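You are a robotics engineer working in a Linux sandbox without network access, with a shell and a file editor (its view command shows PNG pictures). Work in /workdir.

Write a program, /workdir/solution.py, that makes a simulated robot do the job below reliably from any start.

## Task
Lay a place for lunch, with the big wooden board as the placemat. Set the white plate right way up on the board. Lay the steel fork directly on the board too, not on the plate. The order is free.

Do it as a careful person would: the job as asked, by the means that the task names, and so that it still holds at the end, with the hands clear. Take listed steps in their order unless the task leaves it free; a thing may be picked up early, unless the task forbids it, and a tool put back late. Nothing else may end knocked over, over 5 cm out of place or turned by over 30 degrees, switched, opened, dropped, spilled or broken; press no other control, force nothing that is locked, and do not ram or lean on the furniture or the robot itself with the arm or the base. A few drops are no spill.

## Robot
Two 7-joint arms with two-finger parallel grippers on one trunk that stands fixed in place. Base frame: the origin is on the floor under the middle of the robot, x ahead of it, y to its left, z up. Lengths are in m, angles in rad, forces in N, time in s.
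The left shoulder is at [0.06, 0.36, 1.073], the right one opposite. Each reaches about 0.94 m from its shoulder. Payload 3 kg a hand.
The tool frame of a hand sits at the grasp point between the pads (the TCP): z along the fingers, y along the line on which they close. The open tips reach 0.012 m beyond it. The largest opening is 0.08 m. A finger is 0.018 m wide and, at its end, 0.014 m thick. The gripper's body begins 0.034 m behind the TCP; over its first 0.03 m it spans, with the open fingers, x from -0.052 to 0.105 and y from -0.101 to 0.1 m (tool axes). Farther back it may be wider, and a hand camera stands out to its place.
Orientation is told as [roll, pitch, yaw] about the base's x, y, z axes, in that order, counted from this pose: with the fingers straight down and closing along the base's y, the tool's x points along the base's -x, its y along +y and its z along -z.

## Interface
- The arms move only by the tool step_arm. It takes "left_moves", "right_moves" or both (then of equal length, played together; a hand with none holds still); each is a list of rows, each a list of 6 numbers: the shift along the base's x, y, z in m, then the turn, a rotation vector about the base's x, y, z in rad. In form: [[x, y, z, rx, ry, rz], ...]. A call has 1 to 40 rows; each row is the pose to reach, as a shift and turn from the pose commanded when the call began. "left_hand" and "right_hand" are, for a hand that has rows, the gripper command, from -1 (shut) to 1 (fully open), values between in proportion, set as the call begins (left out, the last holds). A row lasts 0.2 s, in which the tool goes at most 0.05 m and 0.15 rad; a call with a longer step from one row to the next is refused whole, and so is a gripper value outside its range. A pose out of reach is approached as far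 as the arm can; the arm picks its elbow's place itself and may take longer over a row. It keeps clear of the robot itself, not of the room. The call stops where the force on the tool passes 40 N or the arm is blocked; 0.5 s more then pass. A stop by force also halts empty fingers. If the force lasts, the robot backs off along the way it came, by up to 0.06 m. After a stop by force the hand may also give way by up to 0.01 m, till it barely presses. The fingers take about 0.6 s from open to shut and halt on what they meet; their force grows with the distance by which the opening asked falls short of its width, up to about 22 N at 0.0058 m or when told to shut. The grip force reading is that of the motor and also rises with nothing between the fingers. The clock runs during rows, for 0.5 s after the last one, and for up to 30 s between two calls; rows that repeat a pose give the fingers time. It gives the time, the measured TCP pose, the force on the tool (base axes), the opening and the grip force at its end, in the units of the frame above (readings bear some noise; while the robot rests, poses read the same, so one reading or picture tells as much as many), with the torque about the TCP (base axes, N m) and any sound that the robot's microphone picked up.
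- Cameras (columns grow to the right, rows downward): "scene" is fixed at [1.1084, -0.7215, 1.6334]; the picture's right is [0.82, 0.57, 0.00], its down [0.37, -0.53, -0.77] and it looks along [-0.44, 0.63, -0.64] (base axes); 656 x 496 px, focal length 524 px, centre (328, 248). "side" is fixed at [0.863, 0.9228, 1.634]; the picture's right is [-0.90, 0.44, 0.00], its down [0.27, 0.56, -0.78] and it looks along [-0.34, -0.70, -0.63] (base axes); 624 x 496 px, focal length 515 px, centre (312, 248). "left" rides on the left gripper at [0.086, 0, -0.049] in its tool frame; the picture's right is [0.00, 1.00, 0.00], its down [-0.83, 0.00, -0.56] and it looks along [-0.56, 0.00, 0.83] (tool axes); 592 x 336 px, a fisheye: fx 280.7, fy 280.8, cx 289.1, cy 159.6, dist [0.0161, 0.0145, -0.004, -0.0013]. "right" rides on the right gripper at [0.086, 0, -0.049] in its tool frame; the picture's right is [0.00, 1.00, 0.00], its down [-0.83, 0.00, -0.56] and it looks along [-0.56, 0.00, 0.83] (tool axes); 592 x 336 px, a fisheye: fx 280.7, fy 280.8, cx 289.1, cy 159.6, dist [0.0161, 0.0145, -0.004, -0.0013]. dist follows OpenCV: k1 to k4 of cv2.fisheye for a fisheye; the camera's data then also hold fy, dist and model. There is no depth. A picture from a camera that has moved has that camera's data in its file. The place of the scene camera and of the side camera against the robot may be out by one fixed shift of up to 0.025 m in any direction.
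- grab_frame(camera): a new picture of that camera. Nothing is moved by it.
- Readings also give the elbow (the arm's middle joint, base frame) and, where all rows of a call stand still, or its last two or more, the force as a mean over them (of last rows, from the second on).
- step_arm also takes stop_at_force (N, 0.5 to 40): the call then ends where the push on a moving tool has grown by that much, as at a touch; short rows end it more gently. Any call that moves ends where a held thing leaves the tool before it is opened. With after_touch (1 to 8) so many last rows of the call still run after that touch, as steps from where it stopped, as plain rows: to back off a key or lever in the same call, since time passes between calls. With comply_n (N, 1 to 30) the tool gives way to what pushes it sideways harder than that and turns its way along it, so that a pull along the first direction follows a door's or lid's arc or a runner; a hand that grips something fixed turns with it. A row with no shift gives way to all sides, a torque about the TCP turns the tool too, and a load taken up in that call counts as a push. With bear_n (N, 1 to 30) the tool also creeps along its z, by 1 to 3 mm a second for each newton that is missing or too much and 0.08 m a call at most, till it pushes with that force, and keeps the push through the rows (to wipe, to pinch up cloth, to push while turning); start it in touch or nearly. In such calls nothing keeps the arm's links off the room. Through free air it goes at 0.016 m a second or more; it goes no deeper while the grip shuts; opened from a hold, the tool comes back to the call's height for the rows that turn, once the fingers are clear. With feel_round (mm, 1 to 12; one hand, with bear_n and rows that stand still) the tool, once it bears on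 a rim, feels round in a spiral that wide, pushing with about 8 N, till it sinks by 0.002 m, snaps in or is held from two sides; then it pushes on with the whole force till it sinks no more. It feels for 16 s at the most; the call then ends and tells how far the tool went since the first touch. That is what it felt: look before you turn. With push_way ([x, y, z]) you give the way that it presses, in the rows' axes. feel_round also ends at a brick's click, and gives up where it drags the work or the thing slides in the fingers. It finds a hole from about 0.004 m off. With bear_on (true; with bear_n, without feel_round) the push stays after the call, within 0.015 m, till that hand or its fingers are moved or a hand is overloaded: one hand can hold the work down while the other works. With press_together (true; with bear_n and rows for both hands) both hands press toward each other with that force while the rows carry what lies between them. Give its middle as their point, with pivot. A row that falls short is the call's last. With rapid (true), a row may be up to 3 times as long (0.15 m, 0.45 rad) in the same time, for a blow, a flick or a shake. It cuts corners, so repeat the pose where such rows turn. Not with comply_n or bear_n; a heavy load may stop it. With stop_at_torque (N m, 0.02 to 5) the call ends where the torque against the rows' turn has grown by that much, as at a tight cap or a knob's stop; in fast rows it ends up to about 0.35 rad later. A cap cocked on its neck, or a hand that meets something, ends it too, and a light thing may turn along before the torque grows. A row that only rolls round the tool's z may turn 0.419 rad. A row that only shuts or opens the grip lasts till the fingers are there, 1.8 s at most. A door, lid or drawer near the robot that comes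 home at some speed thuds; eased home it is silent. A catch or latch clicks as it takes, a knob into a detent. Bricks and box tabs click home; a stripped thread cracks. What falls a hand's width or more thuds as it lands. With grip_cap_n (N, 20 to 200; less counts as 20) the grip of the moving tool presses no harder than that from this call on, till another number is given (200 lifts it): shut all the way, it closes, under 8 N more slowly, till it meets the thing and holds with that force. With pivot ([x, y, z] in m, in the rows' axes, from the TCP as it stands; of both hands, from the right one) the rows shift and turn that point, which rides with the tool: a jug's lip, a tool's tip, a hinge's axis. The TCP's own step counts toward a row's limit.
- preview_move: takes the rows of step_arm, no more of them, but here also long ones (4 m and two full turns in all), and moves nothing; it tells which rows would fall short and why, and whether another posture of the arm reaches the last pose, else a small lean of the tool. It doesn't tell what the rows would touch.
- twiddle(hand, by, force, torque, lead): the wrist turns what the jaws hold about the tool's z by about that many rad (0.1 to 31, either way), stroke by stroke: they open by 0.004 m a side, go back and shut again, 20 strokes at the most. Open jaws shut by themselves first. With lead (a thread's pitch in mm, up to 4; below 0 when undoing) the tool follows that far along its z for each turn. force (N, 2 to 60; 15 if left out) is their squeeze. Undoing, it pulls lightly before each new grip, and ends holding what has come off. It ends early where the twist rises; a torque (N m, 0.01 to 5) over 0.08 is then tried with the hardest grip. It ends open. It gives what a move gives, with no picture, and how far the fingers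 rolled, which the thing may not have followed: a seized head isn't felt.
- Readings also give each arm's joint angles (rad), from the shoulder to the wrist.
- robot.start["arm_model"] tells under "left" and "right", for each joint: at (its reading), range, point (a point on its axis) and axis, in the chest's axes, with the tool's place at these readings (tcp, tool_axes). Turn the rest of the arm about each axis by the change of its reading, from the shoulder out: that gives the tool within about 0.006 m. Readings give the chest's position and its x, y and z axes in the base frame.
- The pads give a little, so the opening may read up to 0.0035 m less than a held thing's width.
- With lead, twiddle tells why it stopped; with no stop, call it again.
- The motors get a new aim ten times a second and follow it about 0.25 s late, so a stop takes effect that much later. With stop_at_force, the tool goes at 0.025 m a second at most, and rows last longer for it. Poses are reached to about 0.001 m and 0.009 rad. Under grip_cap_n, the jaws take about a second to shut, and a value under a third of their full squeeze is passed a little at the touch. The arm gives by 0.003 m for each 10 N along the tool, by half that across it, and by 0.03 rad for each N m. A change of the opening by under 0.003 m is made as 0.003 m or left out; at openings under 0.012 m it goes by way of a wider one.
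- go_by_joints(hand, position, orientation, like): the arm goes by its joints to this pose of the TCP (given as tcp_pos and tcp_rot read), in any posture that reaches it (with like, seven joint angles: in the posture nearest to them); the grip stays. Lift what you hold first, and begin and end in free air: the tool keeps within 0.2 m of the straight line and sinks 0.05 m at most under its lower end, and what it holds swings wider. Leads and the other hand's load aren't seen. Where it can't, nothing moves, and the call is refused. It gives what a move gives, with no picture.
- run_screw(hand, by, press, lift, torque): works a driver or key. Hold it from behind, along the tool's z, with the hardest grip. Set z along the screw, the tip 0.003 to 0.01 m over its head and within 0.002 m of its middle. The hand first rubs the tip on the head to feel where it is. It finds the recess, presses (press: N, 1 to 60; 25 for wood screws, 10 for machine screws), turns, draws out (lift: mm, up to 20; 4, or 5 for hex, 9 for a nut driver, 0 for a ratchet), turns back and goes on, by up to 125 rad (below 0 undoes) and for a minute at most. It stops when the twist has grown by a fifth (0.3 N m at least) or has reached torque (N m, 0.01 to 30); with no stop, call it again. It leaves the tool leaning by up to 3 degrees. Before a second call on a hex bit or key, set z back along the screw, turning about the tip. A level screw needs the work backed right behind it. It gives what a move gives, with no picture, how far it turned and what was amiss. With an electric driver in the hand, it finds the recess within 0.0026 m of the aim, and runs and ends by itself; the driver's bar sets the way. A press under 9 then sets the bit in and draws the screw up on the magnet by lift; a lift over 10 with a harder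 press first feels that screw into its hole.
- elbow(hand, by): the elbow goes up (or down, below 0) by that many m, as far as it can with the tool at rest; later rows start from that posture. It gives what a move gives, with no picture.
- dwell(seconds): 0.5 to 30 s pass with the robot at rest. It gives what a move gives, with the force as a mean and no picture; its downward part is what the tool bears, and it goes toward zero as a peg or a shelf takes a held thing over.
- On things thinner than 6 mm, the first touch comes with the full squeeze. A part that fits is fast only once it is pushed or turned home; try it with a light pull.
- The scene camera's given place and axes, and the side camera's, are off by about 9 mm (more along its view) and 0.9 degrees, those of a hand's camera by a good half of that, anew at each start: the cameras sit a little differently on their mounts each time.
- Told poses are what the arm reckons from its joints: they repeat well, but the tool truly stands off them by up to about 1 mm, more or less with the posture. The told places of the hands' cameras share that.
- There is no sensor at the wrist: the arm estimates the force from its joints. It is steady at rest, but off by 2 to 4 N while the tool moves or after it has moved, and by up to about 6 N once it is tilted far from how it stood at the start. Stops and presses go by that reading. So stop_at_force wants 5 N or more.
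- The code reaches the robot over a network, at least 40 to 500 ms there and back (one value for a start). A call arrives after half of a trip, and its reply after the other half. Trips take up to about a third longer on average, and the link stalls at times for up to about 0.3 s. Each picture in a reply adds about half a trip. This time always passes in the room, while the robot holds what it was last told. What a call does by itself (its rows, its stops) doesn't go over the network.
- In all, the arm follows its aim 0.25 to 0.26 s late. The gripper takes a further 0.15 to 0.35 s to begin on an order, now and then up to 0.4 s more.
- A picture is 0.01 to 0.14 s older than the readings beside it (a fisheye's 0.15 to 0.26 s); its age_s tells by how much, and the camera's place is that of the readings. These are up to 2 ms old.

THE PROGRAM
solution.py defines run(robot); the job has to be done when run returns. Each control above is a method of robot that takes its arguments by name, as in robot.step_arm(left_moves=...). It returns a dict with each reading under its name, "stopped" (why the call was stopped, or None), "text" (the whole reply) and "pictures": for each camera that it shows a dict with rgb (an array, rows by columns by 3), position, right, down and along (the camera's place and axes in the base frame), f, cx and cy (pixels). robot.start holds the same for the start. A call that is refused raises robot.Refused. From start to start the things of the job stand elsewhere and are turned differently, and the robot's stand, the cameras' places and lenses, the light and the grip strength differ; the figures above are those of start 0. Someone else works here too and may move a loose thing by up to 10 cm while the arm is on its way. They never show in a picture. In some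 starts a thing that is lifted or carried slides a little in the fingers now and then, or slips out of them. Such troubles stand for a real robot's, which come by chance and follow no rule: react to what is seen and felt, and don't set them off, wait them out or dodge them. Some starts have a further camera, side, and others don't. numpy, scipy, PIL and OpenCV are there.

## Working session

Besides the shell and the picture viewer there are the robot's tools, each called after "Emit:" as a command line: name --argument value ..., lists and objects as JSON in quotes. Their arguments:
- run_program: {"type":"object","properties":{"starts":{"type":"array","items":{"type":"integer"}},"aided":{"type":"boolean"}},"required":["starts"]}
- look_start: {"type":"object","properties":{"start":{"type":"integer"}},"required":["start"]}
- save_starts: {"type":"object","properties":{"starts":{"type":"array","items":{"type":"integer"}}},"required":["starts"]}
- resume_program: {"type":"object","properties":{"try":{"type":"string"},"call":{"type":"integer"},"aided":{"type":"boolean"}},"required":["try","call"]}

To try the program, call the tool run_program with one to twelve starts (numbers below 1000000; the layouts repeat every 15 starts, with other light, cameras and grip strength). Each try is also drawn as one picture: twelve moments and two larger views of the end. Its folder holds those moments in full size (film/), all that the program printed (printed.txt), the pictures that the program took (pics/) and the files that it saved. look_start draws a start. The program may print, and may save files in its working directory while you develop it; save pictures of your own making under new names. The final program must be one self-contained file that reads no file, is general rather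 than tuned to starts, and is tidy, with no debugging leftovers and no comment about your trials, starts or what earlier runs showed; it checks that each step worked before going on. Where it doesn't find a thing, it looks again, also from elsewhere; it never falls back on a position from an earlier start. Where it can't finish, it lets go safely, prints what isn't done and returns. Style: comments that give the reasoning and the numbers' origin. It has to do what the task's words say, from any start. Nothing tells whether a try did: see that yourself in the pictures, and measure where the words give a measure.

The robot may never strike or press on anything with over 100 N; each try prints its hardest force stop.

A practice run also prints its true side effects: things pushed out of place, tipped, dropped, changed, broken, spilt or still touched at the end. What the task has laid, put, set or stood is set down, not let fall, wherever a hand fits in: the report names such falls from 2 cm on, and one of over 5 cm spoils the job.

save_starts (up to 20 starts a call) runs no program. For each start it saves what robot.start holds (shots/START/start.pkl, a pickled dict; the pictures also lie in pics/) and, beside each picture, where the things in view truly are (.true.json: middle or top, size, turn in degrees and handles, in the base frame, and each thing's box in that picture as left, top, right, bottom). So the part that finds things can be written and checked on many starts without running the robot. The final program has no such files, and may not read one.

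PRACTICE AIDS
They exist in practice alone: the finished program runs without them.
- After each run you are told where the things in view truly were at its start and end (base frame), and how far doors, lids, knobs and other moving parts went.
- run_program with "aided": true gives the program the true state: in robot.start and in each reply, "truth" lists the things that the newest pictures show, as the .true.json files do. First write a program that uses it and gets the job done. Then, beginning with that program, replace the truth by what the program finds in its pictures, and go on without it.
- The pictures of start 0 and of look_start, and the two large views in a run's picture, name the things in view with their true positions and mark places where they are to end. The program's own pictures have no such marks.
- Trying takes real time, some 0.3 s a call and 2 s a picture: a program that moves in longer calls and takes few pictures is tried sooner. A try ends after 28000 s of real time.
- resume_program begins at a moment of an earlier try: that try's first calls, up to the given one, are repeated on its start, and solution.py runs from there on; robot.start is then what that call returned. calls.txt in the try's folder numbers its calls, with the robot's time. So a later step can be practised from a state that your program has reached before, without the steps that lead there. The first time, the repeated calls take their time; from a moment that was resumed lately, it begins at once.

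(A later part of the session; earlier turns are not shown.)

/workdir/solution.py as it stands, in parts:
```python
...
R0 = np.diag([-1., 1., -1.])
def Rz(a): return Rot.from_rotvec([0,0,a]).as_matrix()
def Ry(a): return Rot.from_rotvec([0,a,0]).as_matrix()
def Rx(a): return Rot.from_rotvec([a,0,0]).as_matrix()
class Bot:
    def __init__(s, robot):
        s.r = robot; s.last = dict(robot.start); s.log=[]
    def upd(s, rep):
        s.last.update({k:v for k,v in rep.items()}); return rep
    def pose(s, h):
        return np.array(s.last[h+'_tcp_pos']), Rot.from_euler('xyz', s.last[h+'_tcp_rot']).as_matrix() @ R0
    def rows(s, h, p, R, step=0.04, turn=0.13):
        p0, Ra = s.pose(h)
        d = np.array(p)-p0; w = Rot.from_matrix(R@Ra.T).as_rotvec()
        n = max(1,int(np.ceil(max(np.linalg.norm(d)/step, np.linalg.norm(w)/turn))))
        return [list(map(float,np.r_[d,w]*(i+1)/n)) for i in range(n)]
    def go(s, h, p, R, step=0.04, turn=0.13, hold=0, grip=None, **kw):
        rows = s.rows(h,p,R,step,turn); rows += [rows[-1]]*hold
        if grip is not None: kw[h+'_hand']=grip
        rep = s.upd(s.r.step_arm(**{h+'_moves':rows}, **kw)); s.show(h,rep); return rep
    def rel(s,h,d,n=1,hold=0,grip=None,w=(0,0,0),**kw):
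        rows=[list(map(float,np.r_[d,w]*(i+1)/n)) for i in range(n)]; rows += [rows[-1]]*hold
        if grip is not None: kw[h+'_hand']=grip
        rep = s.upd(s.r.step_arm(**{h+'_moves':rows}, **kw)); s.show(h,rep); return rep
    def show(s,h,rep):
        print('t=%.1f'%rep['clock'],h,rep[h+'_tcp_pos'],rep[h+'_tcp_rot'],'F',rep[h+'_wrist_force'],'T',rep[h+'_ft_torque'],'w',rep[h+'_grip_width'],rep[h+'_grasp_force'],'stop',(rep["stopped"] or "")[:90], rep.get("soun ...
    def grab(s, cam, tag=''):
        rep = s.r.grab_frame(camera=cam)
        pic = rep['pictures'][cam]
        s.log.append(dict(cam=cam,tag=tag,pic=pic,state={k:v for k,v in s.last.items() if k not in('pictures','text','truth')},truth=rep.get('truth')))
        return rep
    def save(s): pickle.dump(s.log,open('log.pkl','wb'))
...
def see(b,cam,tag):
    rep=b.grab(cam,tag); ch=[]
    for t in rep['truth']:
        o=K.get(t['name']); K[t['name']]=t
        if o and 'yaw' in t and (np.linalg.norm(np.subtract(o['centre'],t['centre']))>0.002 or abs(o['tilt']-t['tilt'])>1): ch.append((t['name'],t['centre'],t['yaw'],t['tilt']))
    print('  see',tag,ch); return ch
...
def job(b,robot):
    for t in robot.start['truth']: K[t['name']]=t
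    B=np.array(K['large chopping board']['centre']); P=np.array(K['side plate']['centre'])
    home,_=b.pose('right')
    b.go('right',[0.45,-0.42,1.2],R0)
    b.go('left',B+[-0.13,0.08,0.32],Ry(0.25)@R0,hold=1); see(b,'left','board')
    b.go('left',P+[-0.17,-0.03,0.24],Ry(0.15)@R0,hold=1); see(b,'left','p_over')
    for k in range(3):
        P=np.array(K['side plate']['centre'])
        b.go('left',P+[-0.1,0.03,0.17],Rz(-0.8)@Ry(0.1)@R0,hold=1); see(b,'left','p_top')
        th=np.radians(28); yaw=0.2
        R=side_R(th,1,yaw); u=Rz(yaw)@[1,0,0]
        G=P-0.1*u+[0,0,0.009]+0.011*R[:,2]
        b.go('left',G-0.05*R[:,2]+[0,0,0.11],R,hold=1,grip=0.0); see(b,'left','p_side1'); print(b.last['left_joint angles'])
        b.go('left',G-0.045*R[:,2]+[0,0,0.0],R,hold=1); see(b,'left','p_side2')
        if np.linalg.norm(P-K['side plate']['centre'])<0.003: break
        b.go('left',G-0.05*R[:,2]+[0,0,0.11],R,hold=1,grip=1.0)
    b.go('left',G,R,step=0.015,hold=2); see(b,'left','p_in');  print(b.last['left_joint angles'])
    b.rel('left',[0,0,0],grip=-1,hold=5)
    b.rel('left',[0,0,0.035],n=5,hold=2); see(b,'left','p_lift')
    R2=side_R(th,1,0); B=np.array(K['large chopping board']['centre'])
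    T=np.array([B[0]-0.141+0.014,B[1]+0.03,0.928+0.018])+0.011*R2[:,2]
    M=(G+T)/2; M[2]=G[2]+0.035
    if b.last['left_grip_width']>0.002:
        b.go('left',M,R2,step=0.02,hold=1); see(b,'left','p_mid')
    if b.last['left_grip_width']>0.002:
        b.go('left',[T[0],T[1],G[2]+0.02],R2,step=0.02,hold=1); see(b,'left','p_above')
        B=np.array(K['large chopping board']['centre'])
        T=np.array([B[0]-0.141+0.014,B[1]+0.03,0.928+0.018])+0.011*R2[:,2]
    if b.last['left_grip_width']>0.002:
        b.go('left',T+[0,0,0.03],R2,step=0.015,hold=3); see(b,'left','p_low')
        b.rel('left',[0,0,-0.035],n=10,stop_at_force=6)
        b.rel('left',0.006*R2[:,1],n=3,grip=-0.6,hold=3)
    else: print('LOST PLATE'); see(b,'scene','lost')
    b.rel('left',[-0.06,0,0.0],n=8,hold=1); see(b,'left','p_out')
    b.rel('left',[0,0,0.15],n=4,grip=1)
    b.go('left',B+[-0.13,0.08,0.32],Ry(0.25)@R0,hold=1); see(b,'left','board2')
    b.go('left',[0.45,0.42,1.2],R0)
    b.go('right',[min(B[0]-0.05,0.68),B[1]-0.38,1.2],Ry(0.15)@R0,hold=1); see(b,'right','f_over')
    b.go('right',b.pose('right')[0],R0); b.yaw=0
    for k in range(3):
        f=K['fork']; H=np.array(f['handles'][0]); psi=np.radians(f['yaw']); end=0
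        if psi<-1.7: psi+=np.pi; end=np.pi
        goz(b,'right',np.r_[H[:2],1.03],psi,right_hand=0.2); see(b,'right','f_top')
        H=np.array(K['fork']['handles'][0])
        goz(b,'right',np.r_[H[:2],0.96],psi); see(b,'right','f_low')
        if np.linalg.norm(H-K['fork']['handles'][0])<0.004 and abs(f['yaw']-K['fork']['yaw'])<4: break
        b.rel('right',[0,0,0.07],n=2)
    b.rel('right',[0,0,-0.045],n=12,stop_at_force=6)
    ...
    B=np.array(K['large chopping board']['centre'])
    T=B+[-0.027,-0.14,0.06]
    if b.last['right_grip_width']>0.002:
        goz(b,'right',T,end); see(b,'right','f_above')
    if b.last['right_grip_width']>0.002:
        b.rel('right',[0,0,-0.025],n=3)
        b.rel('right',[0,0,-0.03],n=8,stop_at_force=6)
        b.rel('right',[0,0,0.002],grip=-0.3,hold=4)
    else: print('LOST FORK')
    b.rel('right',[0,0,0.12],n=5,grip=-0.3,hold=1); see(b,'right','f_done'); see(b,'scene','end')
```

View /workdir/tmp/a.png

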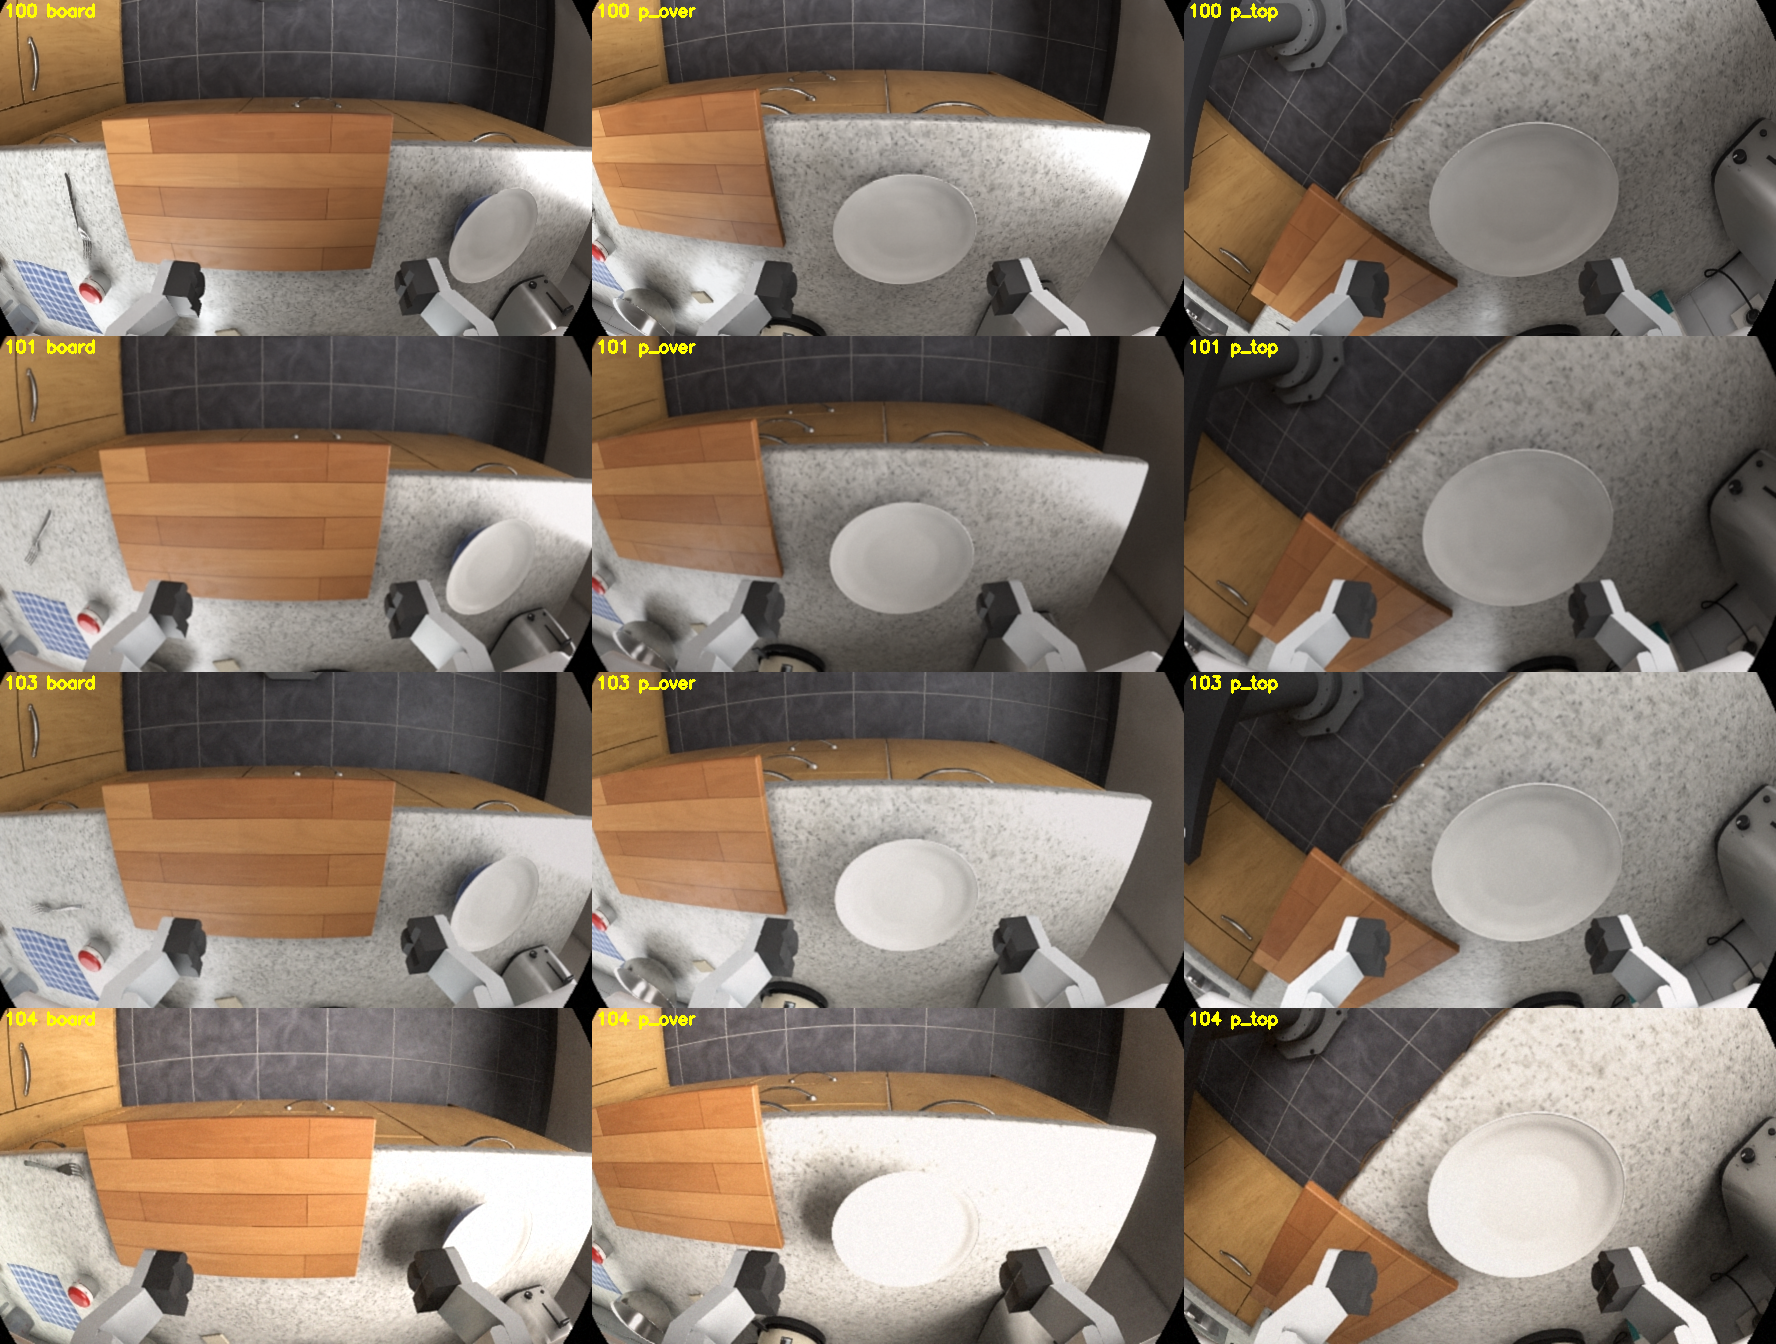

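View /workdir/tmp/b.png

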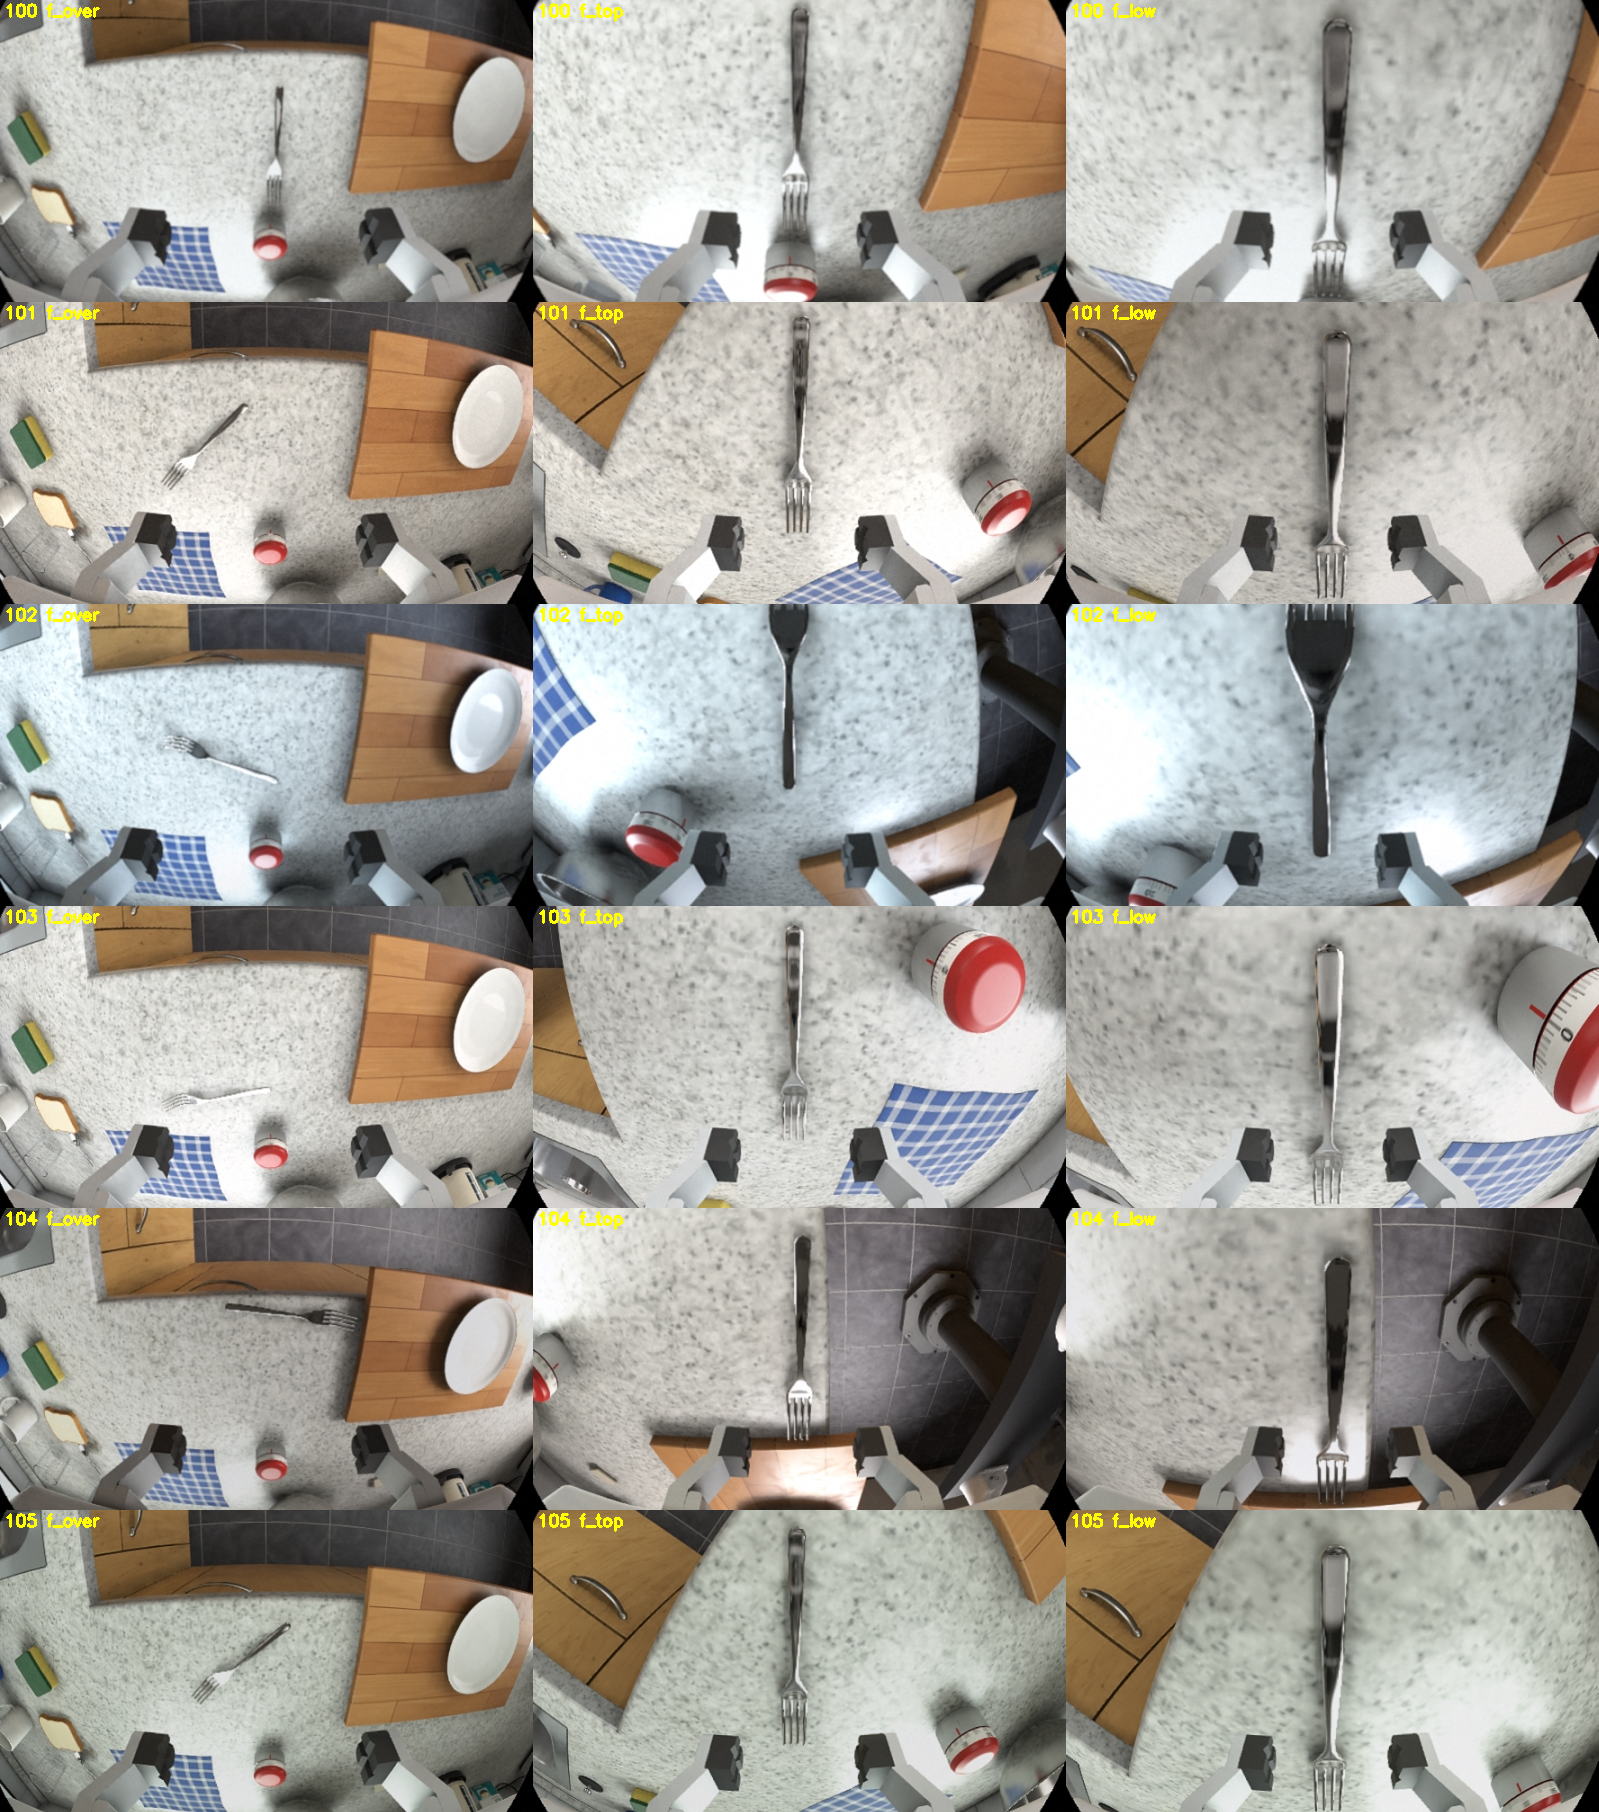

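```bash
cd /workdir; python3 - <<'E'
s=open('solution.py').read()
s=s.replace("class Bot:","_f=[]\ndef print(*a):\n    _f.append(' '.join(map(str,a))); open('out.txt','w').write('\\n'.join(_f))\nclass Bot:")
s=s.replace("b.go('left',B+[-0.13,0.08,0.32],Ry(0.25)@R0,hold=1); see(b,'left','board')","b.go('left',[min(B[0]-0.07,0.64),B[1]+0.12,1.2],Rz(-0.3)@Ry(0.2)@R0,hold=1); see(b,'left','board')")
s=s.replace("b.go('left',P+[-0.17,-0.03,0.24],Ry(0.15)@R0,hold=1)","b.go('left',P+[-0.1,-0.03,0.21],Ry(0.1)@R0,hold=1)")
s=s.replace("b.go('left',P+[-0.1,0.03,0.17],Rz(-0.8)@Ry(0.1)@R0,hold=1)","b.go('left',P+[-0.04,0.06,0.16],Rz(-1.2)@R0,hold=1)")
s=s.replace("b.rel('left',[0,0,0.035],n=5,hold=2)","b.rel('left',[0,0,0.06],n=7,hold=2)").replace("M[2]=G[2]+0.035","M[2]=G[2]+0.06")
s=s.replace("see(b,'left','p_above')","see(b,'left','p_above'); see(b,'right','r_above'); see(b,'scene','s_above')")
s=s.replace("b.go('right',[0.45,-0.42,1.2],R0)","b.go('right',[min(B[0]-0.05,0.68),B[1]-0.33,1.2],Ry(0.15)@R0,hold=1); see(b,'right','f_first')")
s=s.replace("b.go('left',B+[-0.13,0.08,0.32],Ry(0.25)@R0,hold=1); see(b,'left','board2')","b.go('left',[min(B[0]-0.07,0.64),B[1]+0.12,1.2],Rz(-0.3)@Ry(0.2)@R0,hold=1); see(b,'left','board2'); see(b,'left','board2')")
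s=s.replace("b.go('right',[min(B[0]-0.05,0.68),B[1]-0.38,1.2],Ry(0.15)@R0,hold=1); see(b,'right','f_over')","b.go('right',[min(B[0]+0.02,0.75),B[1]-0.42,1.13],Rz(0.6)@R0,hold=1); see(b,'right','f_over')")
s=s.replace("    b.go('right',b.pose('right')[0],R0); b.yaw=0\n","    b.yaw=0.6\n    for k in range(3):\n        if fork(b): break\ndef fork(b):\n")
s=s.replace("    else: print('LOST FORK')\n","    else:\n        print('LOST FORK'); b.rel('right',[0,0,0.08],n=4,grip=1,hold=1); see(b,'right','f_lost'); return False\n")
s+="    return True\n"
open('solution.py','w').write(s)
E
```

```text
(no output)
```

Emit:
run_program --starts '[106,107,108,109,110,111,112,113,114,115,116,117]' --aided true

```text
start 106: the program ran to its end; ended at 58 s after 45 calls; force stops 0; side effects: none; picture: runs/005_start106/film.png
truly, at the start (base frame, m): side plate middle [0.72, 0.3, 0.982], turned 180.0 degrees; large chopping board middle [0.67, -0.135, 0.919], turned -90.0 degrees; fork middle [0.774, -0.525, 0.921], turned -64.0 degrees
truly, at the end (base frame, m): side plate middle [0.72, 0.3, 0.982], turned 180.0 degrees; large chopping board middle [0.67, -0.135, 0.919], turned -90.0 degrees; fork middle [0.669, -0.275, 0.939], turned 0.0 degrees; dial middle [0.9, -0.5, 0.958], turned to 0.0 degrees (shut 0.0, open 355.0); kitchen timer middle [0.9, -0.5, 0.927], turned -90.0 degrees; cereal bowl middle [0.72, 0.3, 0.944], turned 180.0 degrees; tea bag middle [1.04, -0.2, 0.915]
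truly, parts that move: dial turns from 0 (shut) to 355 (open) degrees: 0 at the start, 0 to 0 on the way, 0 at the end; toaster browning dial turns from 0 (shut) to 250 (open) degrees: 100 at the start, 100 to 100 on the way, 100 at the end; toaster cancel button slides from 0 (shut) to 2 (open) mm: -0 at the start, -0 to -0 on the way, -0 at the end; toaster lever slides from 0 (shut) to 76 (open) mm: -0 at the start, -0 to -0 on the way, -0 at the end; shallow drawer slides from 0 (shut) to 370 (open) mm: 0 at the start, 0 to 0 on the way, 0 at the end; food cupboard door turns from 0 (shut) to 98 (open) degrees: 0 at the start, 0 to 0 on the way, 0 at the end

start 107: the program ran to its end; ended at 104 s after 68 calls; force stops 0; side effects: none; picture: runs/005_start107/film.png
truly, at the start (base frame, m): side plate middle [0.77, 0.35, 0.982], turned 180.0 degrees; large chopping board middle [0.72, -0.085, 0.919], turned -90.0 degrees; fork middle [0.834, -0.53, 0.921], turned -65.0 degrees; cereal bowl middle [0.77, 0.35, 0.944], turned 180.0 degrees
truly, at the end (base frame, m): side plate middle [0.691, -0.055, 0.938], turned 169.0 degrees; large chopping board middle [0.72, -0.085, 0.919], turned -90.0 degrees; fork middle [0.717, -0.236, 0.939], turned -26.0 degrees; dial middle [0.95, -0.45, 0.958], turned to 0.0 degrees (shut 0.0, open 355.0); kitchen timer middle [0.95, -0.45, 0.927], turned -90.0 degrees; cereal bowl middle [0.77, 0.35, 0.944], turned 180.0 degrees; tea bag middle [1.09, -0.15, 0.915]
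truly, parts that move: dial turns from 0 (shut) to 355 (open) degrees: 0 at the start, 0 to 0 on the way, 0 at the end; toaster browning dial turns from 0 (shut) to 250 (open) degrees: 100 at the start, 100 to 100 on the way, 100 at the end; toaster cancel button slides from 0 (shut) to 2 (open) mm: -0 at the start, -0 to -0 on the way, -0 at the end; toaster lever slides from 0 (shut) to 76 (open) mm: -0 at the start, -0 to -0 on the way, -0 at the end; shallow drawer slides from 0 (shut) to 370 (open) mm: 0 at the start, 0 to 0 on the way, 0 at the end; food cupboard door turns from 0 (shut) to 98 (open) degrees: 0 at the start, 0 to 0 on the way, 0 at the end

start 108: the program ran to its end; ended at 68 s after 59 calls; force stops 0; side effects: none; picture: runs/005_start108/film.png
truly, at the start (base frame, m): side plate middle [0.77, 0.35, 0.982], turned 180.0 degrees; large chopping board middle [0.72, -0.085, 0.919], turned -90.0 degrees; fork middle [0.688, -0.533, 0.921], turned 61.0 degrees; dial middle [0.95, -0.45, 0.958], turned to 0.0 degrees (shut 0.0, open 355.0); kitchen timer middle [0.95, -0.45, 0.927], turned -90.0 degrees
truly, at the end (base frame, m): side plate middle [0.692, -0.054, 0.938], turned 169.0 degrees; large chopping board middle [0.72, -0.085, 0.919], turned -90.0 degrees; fork middle [0.72, -0.225, 0.939], turned 0.0 degrees; dial middle [0.95, -0.45, 0.958], turned to 0.0 degrees (shut 0.0, open 355.0); kitchen timer middle [0.95, -0.45, 0.927], turned -90.0 degrees; cereal bowl middle [0.77, 0.35, 0.944], turned -180.0 degrees; tea bag middle [1.09, -0.15, 0.915]
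truly, parts that move: dial turns from 0 (shut) to 355 (open) degrees: 0 at the start, 0 to 0 on the way, 0 at the end; toaster cancel button slides from 0 (shut) to 2 (open) mm: -0 at the start, -0 to -0 on the way, -0 at the end; toaster lever slides from 0 (shut) to 76 (open) mm: -0 at the start, -0 to -0 on the way, -0 at the end; toaster browning dial turns from 0 (shut) to 250 (open) degrees: 100 at the start, 100 to 100 on the way, 100 at the end; shallow drawer slides from 0 (shut) to 370 (open) mm: 0 at the start, 0 to 0 on the way, 0 at the end; food cupboard door turns from 0 (shut) to 98 (open) degrees: 0 at the start, 0 to 0 on the way, 0 at the end

start 109: the program ran to its end; ended at 68 s after 54 calls; force stops 0; side effects: none; picture: runs/005_start109/film.png
truly, at the start (base frame, m): side plate middle [0.77, 0.35, 0.982], turned 180.0 degrees; large chopping board middle [0.72, -0.085, 0.919], turned -90.0 degrees; fork middle [0.755, -0.504, 0.921], turned 113.0 degrees; cereal bowl middle [0.77, 0.35, 0.944], turned 180.0 degrees; dial middle [0.95, -0.45, 0.958], turned to 0.0 degrees (shut 0.0, open 355.0); kitchen timer middle [0.95, -0.45, 0.927], turned -90.0 degrees
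truly, at the end (base frame, m): side plate middle [0.692, -0.054, 0.938], turned 169.0 degrees; large chopping board middle [0.72, -0.085, 0.919], turned -90.0 degrees; fork middle [0.72, -0.226, 0.939], turned 0.0 degrees; dial middle [0.95, -0.45, 0.958], turned to 0.0 degrees (shut 0.0, open 355.0); kitchen timer middle [0.95, -0.45, 0.927], turned -90.0 degrees; cereal bowl middle [0.77, 0.35, 0.944], turned -180.0 degrees; tea bag middle [1.09, -0.15, 0.915]
truly, parts that move: dial turns from 0 (shut) to 355 (open) degrees: 0 at the start, 0 to 0 on the way, 0 at the end; toaster browning dial turns from 0 (shut) to 250 (open) degrees: 100 at the start, 100 to 100 on the way, 100 at the end; toaster cancel button slides from 0 (shut) to 2 (open) mm: -0 at the start, -0 to -0 on the way, -0 at the end; shallow drawer slides from 0 (shut) to 370 (open) mm: 0 at the start, 0 to 0 on the way, 0 at the end; food cupboard door turns from 0 (shut) to 98 (open) degrees: 0 at the start, 0 to 0 on the way, 0 at the end

start 110: the program ran to its end; ended at 79 s after 45 calls; force stops 0; side effects: none; picture: runs/005_start110/film.png
truly, at the start (base frame, m): side plate middle [0.72, 0.4, 0.982], turned -180.0 degrees; large chopping board middle [0.67, -0.035, 0.919], turned -90.0 degrees; fork middle [0.65, -0.467, 0.921], turned 138.0 degrees; cereal bowl middle [0.72, 0.4, 0.944], turned -180.0 degrees
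truly, at the end (base frame, m): side plate middle [0.72, 0.4, 0.982], turned -180.0 degrees; large chopping board middle [0.67, -0.035, 0.919], turned -90.0 degrees; fork middle [0.669, -0.174, 0.939], turned 0.0 degrees; dial middle [0.9, -0.4, 0.958], turned to 0.0 degrees (shut 0.0, open 355.0); kitchen timer middle [0.9, -0.4, 0.927], turned -90.0 degrees; cereal bowl middle [0.72, 0.4, 0.944], turned -180.0 degrees; tea bag middle [1.04, -0.1, 0.915]
truly, parts that move: dial turns from 0 (shut) to 355 (open) degrees: 0 at the start, 0 to 0 on the way, 0 at the end; toaster cancel button slides from 0 (shut) to 2 (open) mm: -0 at the start, -0 to -0 on the way, -0 at the end; toaster browning dial turns from 0 (shut) to 250 (open) degrees: 100 at the start, 100 to 100 on the way, 100 at the end; shallow drawer slides from 0 (shut) to 370 (open) mm: 0 at the start, 0 to 0 on the way, 0 at the end; food cupboard door turns from 0 (shut) to 98 (open) degrees: 0 at the start, 0 to 0 on the way, 0 at the end

start 111: the program ran to its end; ended at 65 s after 54 calls; force stops 0; side effects: none; picture: runs/005_start111/film.png
truly, at the start (base frame, m): side plate middle [0.77, 0.35, 0.982], turned -180.0 degrees; large chopping board middle [0.72, -0.085, 0.919], turned -90.0 degrees; fork middle [0.829, -0.563, 0.921], turned 0.0 degrees; cereal bowl middle [0.77, 0.35, 0.944], turned -180.0 degrees
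truly, at the end (base frame, m): side plate middle [0.693, -0.054, 0.938], turned 169.0 degrees; large chopping board middle [0.72, -0.085, 0.919], turned -90.0 degrees; fork middle [0.72, -0.225, 0.939], turned 0.0 degrees; dial middle [0.95, -0.45, 0.958], turned to 0.0 degrees (shut 0.0, open 355.0); kitchen timer middle [0.95, -0.45, 0.927], turned -90.0 degrees; cereal bowl middle [0.77, 0.35, 0.944], turned -180.0 degrees; tea bag middle [1.09, -0.15, 0.915]
truly, parts that move: dial turns from 0 (shut) to 355 (open) degrees: 0 at the start, 0 to 0 on the way, 0 at the end; toaster browning dial turns from 0 (shut) to 250 (open) degrees: 100 at the start, 100 to 100 on the way, 100 at the end; toaster cancel button slides from 0 (shut) to 2 (open) mm: -0 at the start, -0 to -0 on the way, -0 at the end; toaster lever slides from 0 (shut) to 76 (open) mm: -0 at the start, -0 to -0 on the way, -0 at the end; shallow drawer slides from 0 (shut) to 370 (open) mm: 0 at the start, 0 to 0 on the way, 0 at the end

start 112: the program ran to its end; ended at 67 s after 50 calls; force stops 0; side effects: none; picture: runs/005_start112/film.png
truly, at the start (base frame, m): side plate middle [0.72, 0.35, 0.982], turned 180.0 degrees; large chopping board middle [0.67, -0.085, 0.919], turned -90.0 degrees; fork middle [0.751, -0.53, 0.921], turned 125.0 degrees; cereal bowl middle [0.72, 0.35, 0.944], turned 180.0 degrees; shallow drawer middle [0.791, 0.085, 0.775], slid to 0.0 (shut 0.0, open 0.37)
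truly, at the end (base frame, m): side plate middle [0.72, 0.35, 0.982], turned 180.0 degrees; large chopping board middle [0.67, -0.085, 0.919], turned -90.0 degrees; fork middle [0.669, -0.225, 0.939], turned 0.0 degrees; dial middle [0.9, -0.45, 0.958], turned to 0.0 degrees (shut 0.0, open 355.0); kitchen timer middle [0.9, -0.45, 0.927], turned -90.0 degrees; cereal bowl middle [0.72, 0.35, 0.944], turned 180.0 degrees; tea bag middle [1.04, -0.15, 0.915]
truly, parts that move: shallow drawer slides from 0 (shut) to 370 (open) mm: 0 at the start, 0 to 0 on the way, 0 at the end; dial turns from 0 (shut) to 355 (open) degrees: 0 at the start, 0 to 0 on the way, 0 at the end; toaster browning dial turns from 0 (shut) to 250 (open) degrees: 100 at the start, 100 to 100 on the way, 100 at the end; toaster cancel button slides from 0 (shut) to 2 (open) mm: -0 at the start, -0 to -0 on the way, -0 at the end; toaster lever slides from 0 (shut) to 76 (open) mm: -0 at the start, -0 to -0 on the way, -0 at the end

start 113: the program ran to its end; ended at 82 s after 59 calls; force stops 0; side effects: none; picture: runs/005_start113/film.png
truly, at the start (base frame, m): side plate middle [0.77, 0.4, 0.982], turned 180.0 degrees; large chopping board middle [0.72, -0.035, 0.919], turned -90.0 degrees; fork middle [0.84, -0.374, 0.921], turned -125.0 degrees; cereal bowl middle [0.77, 0.4, 0.944], turned 180.0 degrees; shallow drawer middle [0.841, 0.135, 0.775], slid to 0.0 (shut 0.0, open 0.37)
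truly, at the end (base frame, m): side plate middle [0.691, -0.003, 0.938], turned 170.0 degrees; large chopping board middle [0.72, -0.035, 0.919], turned -90.0 degrees; fork middle [0.721, -0.177, 0.939], turned -1.0 degrees; dial middle [0.95, -0.4, 0.958], turned to 0.0 degrees (shut 0.0, open 355.0); kitchen timer middle [0.95, -0.4, 0.927], turned -90.0 degrees; cereal bowl middle [0.77, 0.4, 0.944], turned -180.0 degrees; tea bag middle [1.09, -0.1, 0.915]
truly, parts that move: shallow drawer slides from 0 (shut) to 370 (open) mm: 0 at the start, 0 to 0 on the way, 0 at the end; dial turns from 0 (shut) to 355 (open) degrees: 0 at the start, 0 to 0 on the way, 0 at the end; toaster cancel button slides from 0 (shut) to 2 (open) mm: -0 at the start, -0 to -0 on the way, -0 at the end; toaster browning dial turns from 0 (shut) to 250 (open) degrees: 100 at the start, 100 to 100 on the way, 100 at the end; food cupboard door turns from 0 (shut) to 98 (open) degrees: 0 at the start, 0 to 0 on the way, 0 at the end

start 114: the program ran to its end; ended at 84 s after 54 calls; force stops 0; side effects: none; picture: runs/005_start114/film.png
truly, at the start (base frame, m): side plate middle [0.82, 0.35, 0.982], turned -180.0 degrees; large chopping board middle [0.77, -0.085, 0.919], turned -90.0 degrees; fork middle [0.781, -0.505, 0.921], turned 143.0 degrees; cereal bowl middle [0.82, 0.35, 0.944], turned -180.0 degrees
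truly, at the end (base frame, m): side plate middle [0.742, -0.055, 0.938], turned 168.0 degrees; large chopping board middle [0.77, -0.085, 0.919], turned -90.0 degrees; fork middle [0.771, -0.225, 0.939], turned 0.0 degrees; dial middle [1.0, -0.45, 0.958], turned to 0.0 degrees (shut 0.0, open 355.0); kitchen timer middle [1.0, -0.45, 0.927], turned -90.0 degrees; tea bag middle [1.14, -0.15, 0.915]; shallow drawer middle [0.891, 0.085, 0.775], slid to 0.0 (shut 0.0, open 0.37)
truly, parts that move: dial turns from 0 (shut) to 355 (open) degrees: 0 at the start, 0 to 0 on the way, 0 at the end; toaster browning dial turns from 0 (shut) to 250 (open) degrees: 100 at the start, 100 to 100 on the way, 100 at the end; toaster cancel button slides from 0 (shut) to 2 (open) mm: -0 at the start, -0 to -0 on the way, -0 at the end; toaster lever slides from 0 (shut) to 76 (open) mm: -0 at the start, -0 to -0 on the way, -0 at the end; shallow drawer slides from 0 (shut) to 370 (open) mm: 0 at the start, 0 to 0 on the way, 0 at the end; food cupboard door turns from 0 (shut) to 98 (open) degrees: 0 at the start, 0 to 0 on the way, 0 at the end

start 115: the program ran to its end; ended at 77 s after 59 calls; force stops 0; side effects: none; picture: runs/005_start115/film.png
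truly, at the start (base frame, m): side plate middle [0.77, 0.4, 0.982], turned -180.0 degrees; large chopping board middle [0.72, -0.035, 0.919], turned -90.0 degrees; fork middle [0.776, -0.392, 0.921], turned -1.0 degrees
truly, at the end (base frame, m): side plate middle [0.692, -0.004, 0.938], turned 169.0 degrees; large chopping board middle [0.72, -0.035, 0.919], turned -90.0 degrees; fork middle [0.72, -0.174, 0.939], turned 0.0 degrees; dial middle [0.95, -0.4, 0.958], turned to 0.0 degrees (shut 0.0, open 355.0); kitchen timer middle [0.95, -0.4, 0.927], turned -90.0 degrees; cereal bowl middle [0.77, 0.4, 0.944], turned -180.0 degrees; tea bag middle [1.09, -0.1, 0.915]; shallow drawer middle [0.841, 0.135, 0.775], slid to 0.0 (shut 0.0, open 0.37)
truly, parts that move: dial turns from 0 (shut) to 355 (open) degrees: 0 at the start, 0 to 0 on the way, 0 at the end; toaster browning dial turns from 0 (shut) to 250 (open) degrees: 100 at the start, 100 to 100 on the way, 100 at the end; toaster cancel button slides from 0 (shut) to 2 (open) mm: -0 at the start, -0 to -0 on the way, -0 at the end; toaster lever slides from 0 (shut) to 76 (open) mm: -0 at the start, -0 to -0 on the way, -0 at the end; shallow drawer slides from 0 (shut) to 370 (open) mm: 0 at the start, 0 to 0 on the way, 0 at the end; food cupboard door turns from 0 (shut) to 98 (open) degrees: 0 at the start, 0 to 0 on the way, 0 at the end

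start 116: the program ran to its end; ended at 93 s after 54 calls; force stops 0; side effects: none; picture: runs/005_start116/film.png
truly, at the start (base frame, m): side plate middle [0.77, 0.4, 0.982], turned -180.0 degrees; large chopping board middle [0.72, -0.035, 0.919], turned -90.0 degrees; fork middle [0.763, -0.508, 0.921], turned -46.0 degrees; cereal bowl middle [0.77, 0.4, 0.944], turned -180.0 degrees; dial middle [0.95, -0.4, 0.958], turned to 0.0 degrees (shut 0.0, open 355.0); kitchen timer middle [0.95, -0.4, 0.927], turned -90.0 degrees
truly, at the end (base frame, m): side plate middle [0.692, -0.004, 0.938], turned 169.0 degrees; large chopping board middle [0.72, -0.035, 0.919], turned -90.0 degrees; fork middle [0.721, -0.175, 0.939], turned 0.0 degrees; dial middle [0.95, -0.4, 0.958], turned to 0.0 degrees (shut 0.0, open 355.0); kitchen timer middle [0.95, -0.4, 0.927], turned -90.0 degrees; cereal bowl middle [0.77, 0.4, 0.944], turned -180.0 degrees; tea bag middle [1.09, -0.1, 0.915]
truly, parts that move: dial turns from 0 (shut) to 355 (open) degrees: 0 at the start, 0 to 0 on the way, 0 at the end; toaster browning dial turns from 0 (shut) to 250 (open) degrees: 100 at the start, 100 to 100 on the way, 100 at the end; toaster cancel button slides from 0 (shut) to 2 (open) mm: -0 at the start, -0 to -0 on the way, -0 at the end; toaster lever slides from 0 (shut) to 76 (open) mm: -0 at the start, -0 to -0 on the way, -0 at the end; shallow drawer slides from 0 (shut) to 370 (open) mm: 0 at the start, 0 to 0 on the way, 0 at the end; food cupboard door turns from 0 (shut) to 98 (open) degrees: 0 at the start, 0 to 0 on the way, 0 at the end

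start 117: the program ran to its end; ended at 84 s after 59 calls; force stops 0; side effects: none; picture: runs/005_start117/film.png
truly, at the start (base frame, m): side plate middle [0.77, 0.35, 0.982], turned 180.0 degrees; large chopping board middle [0.72, -0.085, 0.919], turned -90.0 degrees; fork middle [0.779, -0.52, 0.921], turned -114.0 degrees; cereal bowl middle [0.77, 0.35, 0.944], turned 180.0 degrees; shallow drawer middle [0.841, 0.085, 0.775], slid to 0.0 (shut 0.0, open 0.37)
truly, at the end (base frame, m): side plate middle [0.692, -0.054, 0.938], turned 169.0 degrees; large chopping board middle [0.72, -0.085, 0.919], turned -90.0 degrees; fork middle [0.72, -0.225, 0.939], turned 0.0 degrees; dial middle [0.95, -0.45, 0.958], turned to 0.0 degrees (shut 0.0, open 355.0); kitchen timer middle [0.95, -0.45, 0.927], turned -90.0 degrees; cereal bowl middle [0.77, 0.35, 0.944], turned 180.0 degrees; tea bag middle [1.09, -0.15, 0.915]
truly, parts that move: shallow drawer slides from 0 (shut) to 370 (open) mm: 0 at the start, 0 to 0 on the way, 0 at the end; dial turns from 0 (shut) to 355 (open) degrees: 0 at the start, 0 to 0 on the way, 0 at the end; toaster cancel button slides from 0 (shut) to 2 (open) mm: -0 at the start, -0 to -0 on the way, -0 at the end; toaster lever slides from 0 (shut) to 76 (open) mm: -0 at the start, -0 to -0 on the way, -0 at the end; toaster browning dial turns from 0 (shut) to 250 (open) degrees: 100 at the start, 100 to 100 on the way, 100 at the end
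```

```bash
cd /workdir; for s in 106 110 112; do echo == $s; grep -B8 -A3 "LOST PLATE" runs/005_start$s/out.txt | cut -c1-200; done; for s in 107 108 113 115 117; do echo == $s; grep -E "see f_.*\[\(|LOST|left the tool" runs/005_start$s/out.txt | sed "s/('fork',//; s/  see //; s/F \[.*stop stop//" | tr '\n' ' '; echo; done; grep -A3 "f_low" runs/005_start113/out.txt | cut -c1-150 | head -4
```

```text
== 106
t=16.2 left [0.5922, 0.2749, 1.0072] [1.079, 0.002, -1.373] F [2.6, -1.2, 1.2] T [-0.05, 0.02, 0.07] w 0.0401 0.0 stop  
  see p_side2 []
t=17.4 left [0.601, 0.2766, 1.0021] [1.079, 0.002, -1.365] F [1.8, -2.1, 2.3] T [0.03, 0.19, -0.02] w 0.0401 0.0 stop  
  see p_in []
[-1.504, -0.763, 1.689, 2.674, -0.096, -0.574, -0.642]
t=19.7 left [0.601, 0.2766, 1.0021] [1.079, 0.002, -1.365] F [1.8, -2.1, 2.1] T [0.03, 0.16, -0.02] w 0.0 22.7 stop  
t=22.1 left [0.6005, 0.2771, 1.0621] [1.079, 0.002, -1.365] F [3.2, -1.2, -0.3] T [0.22, 0.16, 0.12] w 0.0 22.8 stop  
  see p_lift []
LOST PLATE
  see lost []
t=24.8 left [0.5412, 0.2775, 1.0624] [1.079, 0.002, -1.365] F [5.1, -1.7, 1.2] T [-0.06, 0.4, 0.29] w 0.0 22.2 stop  
  see p_out []
== 110
t=18.5 left [0.5908, 0.373, 1.0664] [1.084, -0.002, -1.376] F [2.4, -1.3, 0.5] T [0.1, 0.38, 0.24] w 0.04 0.0 stop  
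  see p_side2 []
t=20.4 left [0.5914, 0.3732, 1.0642] [1.079, 0.005, -1.374] F [2.6, -0.8, 0.7] T [0.24, 0.39, 0.2] w 0.04 0.1 stop  
  see p_in []
[-1.361, -0.328, 1.356, 2.738, 0.01, -0.574, -1.216]
t=23.8 left [0.5918, 0.3734, 1.0645] [1.079, 0.005, -1.374] F [1.9, -0.5, 0.3] T [0.14, 0.31, 0.23] w 0.0 31.1 stop  
t=26.5 left [0.5916, 0.3736, 1.1242] [1.079, 0.005, -1.374] F [1.9, -1.9, -0.2] T [0.16, 0.23, 0.23] w 0.0 31.9 stop  
  see p_lift []
LOST PLATE
  see lost []
t=30.7 left [0.5311, 0.3737, 1.1243] [1.079, 0.005, -1.372] F [3.0, -1.2, 0.1] T [0.2, 0.27, 0.21] w 0.0 31.7 stop  
  see p_out []
== 112
t=15.7 left [0.5893, 0.3248, 1.0418] [1.077, 0.002, -1.365] F [0.6, -2.7, 0.5] T [0.07, 0.1, 0.44] w 0.04 0.1 stop  
  see p_side2 []
t=16.9 left [0.5917, 0.325, 1.0378] [1.077, 0.004, -1.363] F [1.1, -1.0, 1.3] T [-0.08, 0.21, 0.32] w 0.04 0.1 stop  
  see p_in []
[-1.45, -0.478, 1.578, 2.731, 0.075, -0.576, -1.059]
t=19.6 left [0.5915, 0.3251, 1.0379] [1.075, 0.002, -1.363] F [1.0, -1.1, 1.4] T [-0.07, 0.21, 0.33] w 0.0 19.8 stop  
t=22.1 left [0.5915, 0.3254, 1.0986] [1.077, 0.002, -1.363] F [-0.3, -0.5, 1.6] T [-0.11, -0.03, 0.14] w 0.0 19.2 stop  
  see p_lift []
LOST PLATE
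  see lost []
t=25.2 left [0.5317, 0.3253, 1.0983] [1.077, 0.002, -1.363] F [0.4, -2.3, 0.4] T [-0.01, -0.03, 0.14] w 0.0 18.9 stop  
  see p_out []
== 107
f_lift [ [0.834, -0.53, 0.981], -65.0, 0)] t=75.4 right [0.7453, -0.3397, 0.9812] [0.002, -0.005, -0.46] ped in row 6 (right hand): the held thing left the tool; the commanded pose is now the  f_above [ [0.788, -0.404, 0.921], -37.0, 0)] LOST FORK f_shut [ [0.778, -0.412, 0.921], -63.0, 0)] f_lift [ [0.777, -0.41, 0.978], -63.0, 3)] f_above [ [0.717, -0.236, 0.973], -26.0, 3)] f_done [ [0.717, -0.236, 0.939], -26.0, 0)] 
== 108
f_low [ [0.694, -0.466, 0.921], 62.0, 0)] f_top [ [0.695, -0.448, 0.921], 63.0, 0)] f_lift [ [0.695, -0.449, 0.981], 62.0, 0)] f_above [ [0.721, -0.225, 0.974], 0.0, 2)] f_done [ [0.72, -0.225, 0.939], 0.0, 0)] 
== 113
f_low [ [0.772, -0.379, 0.921], -131.0, 0)] f_lift [ [0.772, -0.379, 0.981], -132.0, 0)] f_above [ [0.721, -0.177, 0.976], -1.0, 0)] f_done [ [0.721, -0.177, 0.939], -1.0, 0)] 
== 115
f_low [ [0.74, -0.441, 0.921], -6.0, 0)] f_lift [ [0.739, -0.441, 0.982], -6.0, 0)] f_above [ [0.721, -0.175, 0.975], 0.0, 0)] f_done [ [0.72, -0.174, 0.939], 0.0, 0)] 
== 117
f_low [ [0.741, -0.578, 0.921], -114.0, 0)] f_lift [ [0.741, -0.578, 0.981], -114.0, 0)] f_above [ [0.72, -0.225, 0.974], 0.0, 0)] f_done [ [0.72, -0.225, 0.939], 0.0, 0)] 
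  see f_low [('fork', [0.772, -0.379, 0.921], -131.0, 0)]
t=56.6 right [0.854, -0.3522, 1.0058] [0.0, -0.002, 0.937] F [0.2, 0.8, -0.6] T [-0.05, -0.11, -0.14] w 0.0479 0.0 stop  
t=58.5 right [0.7894, -0.3578, 1.0309] [-0.002, -0.002, 0.831] F [0.6, -1.0, -2.8] T [0.11, 0.04, -0.31] w 0.0479 0.1 stop  
  see f_top []
```

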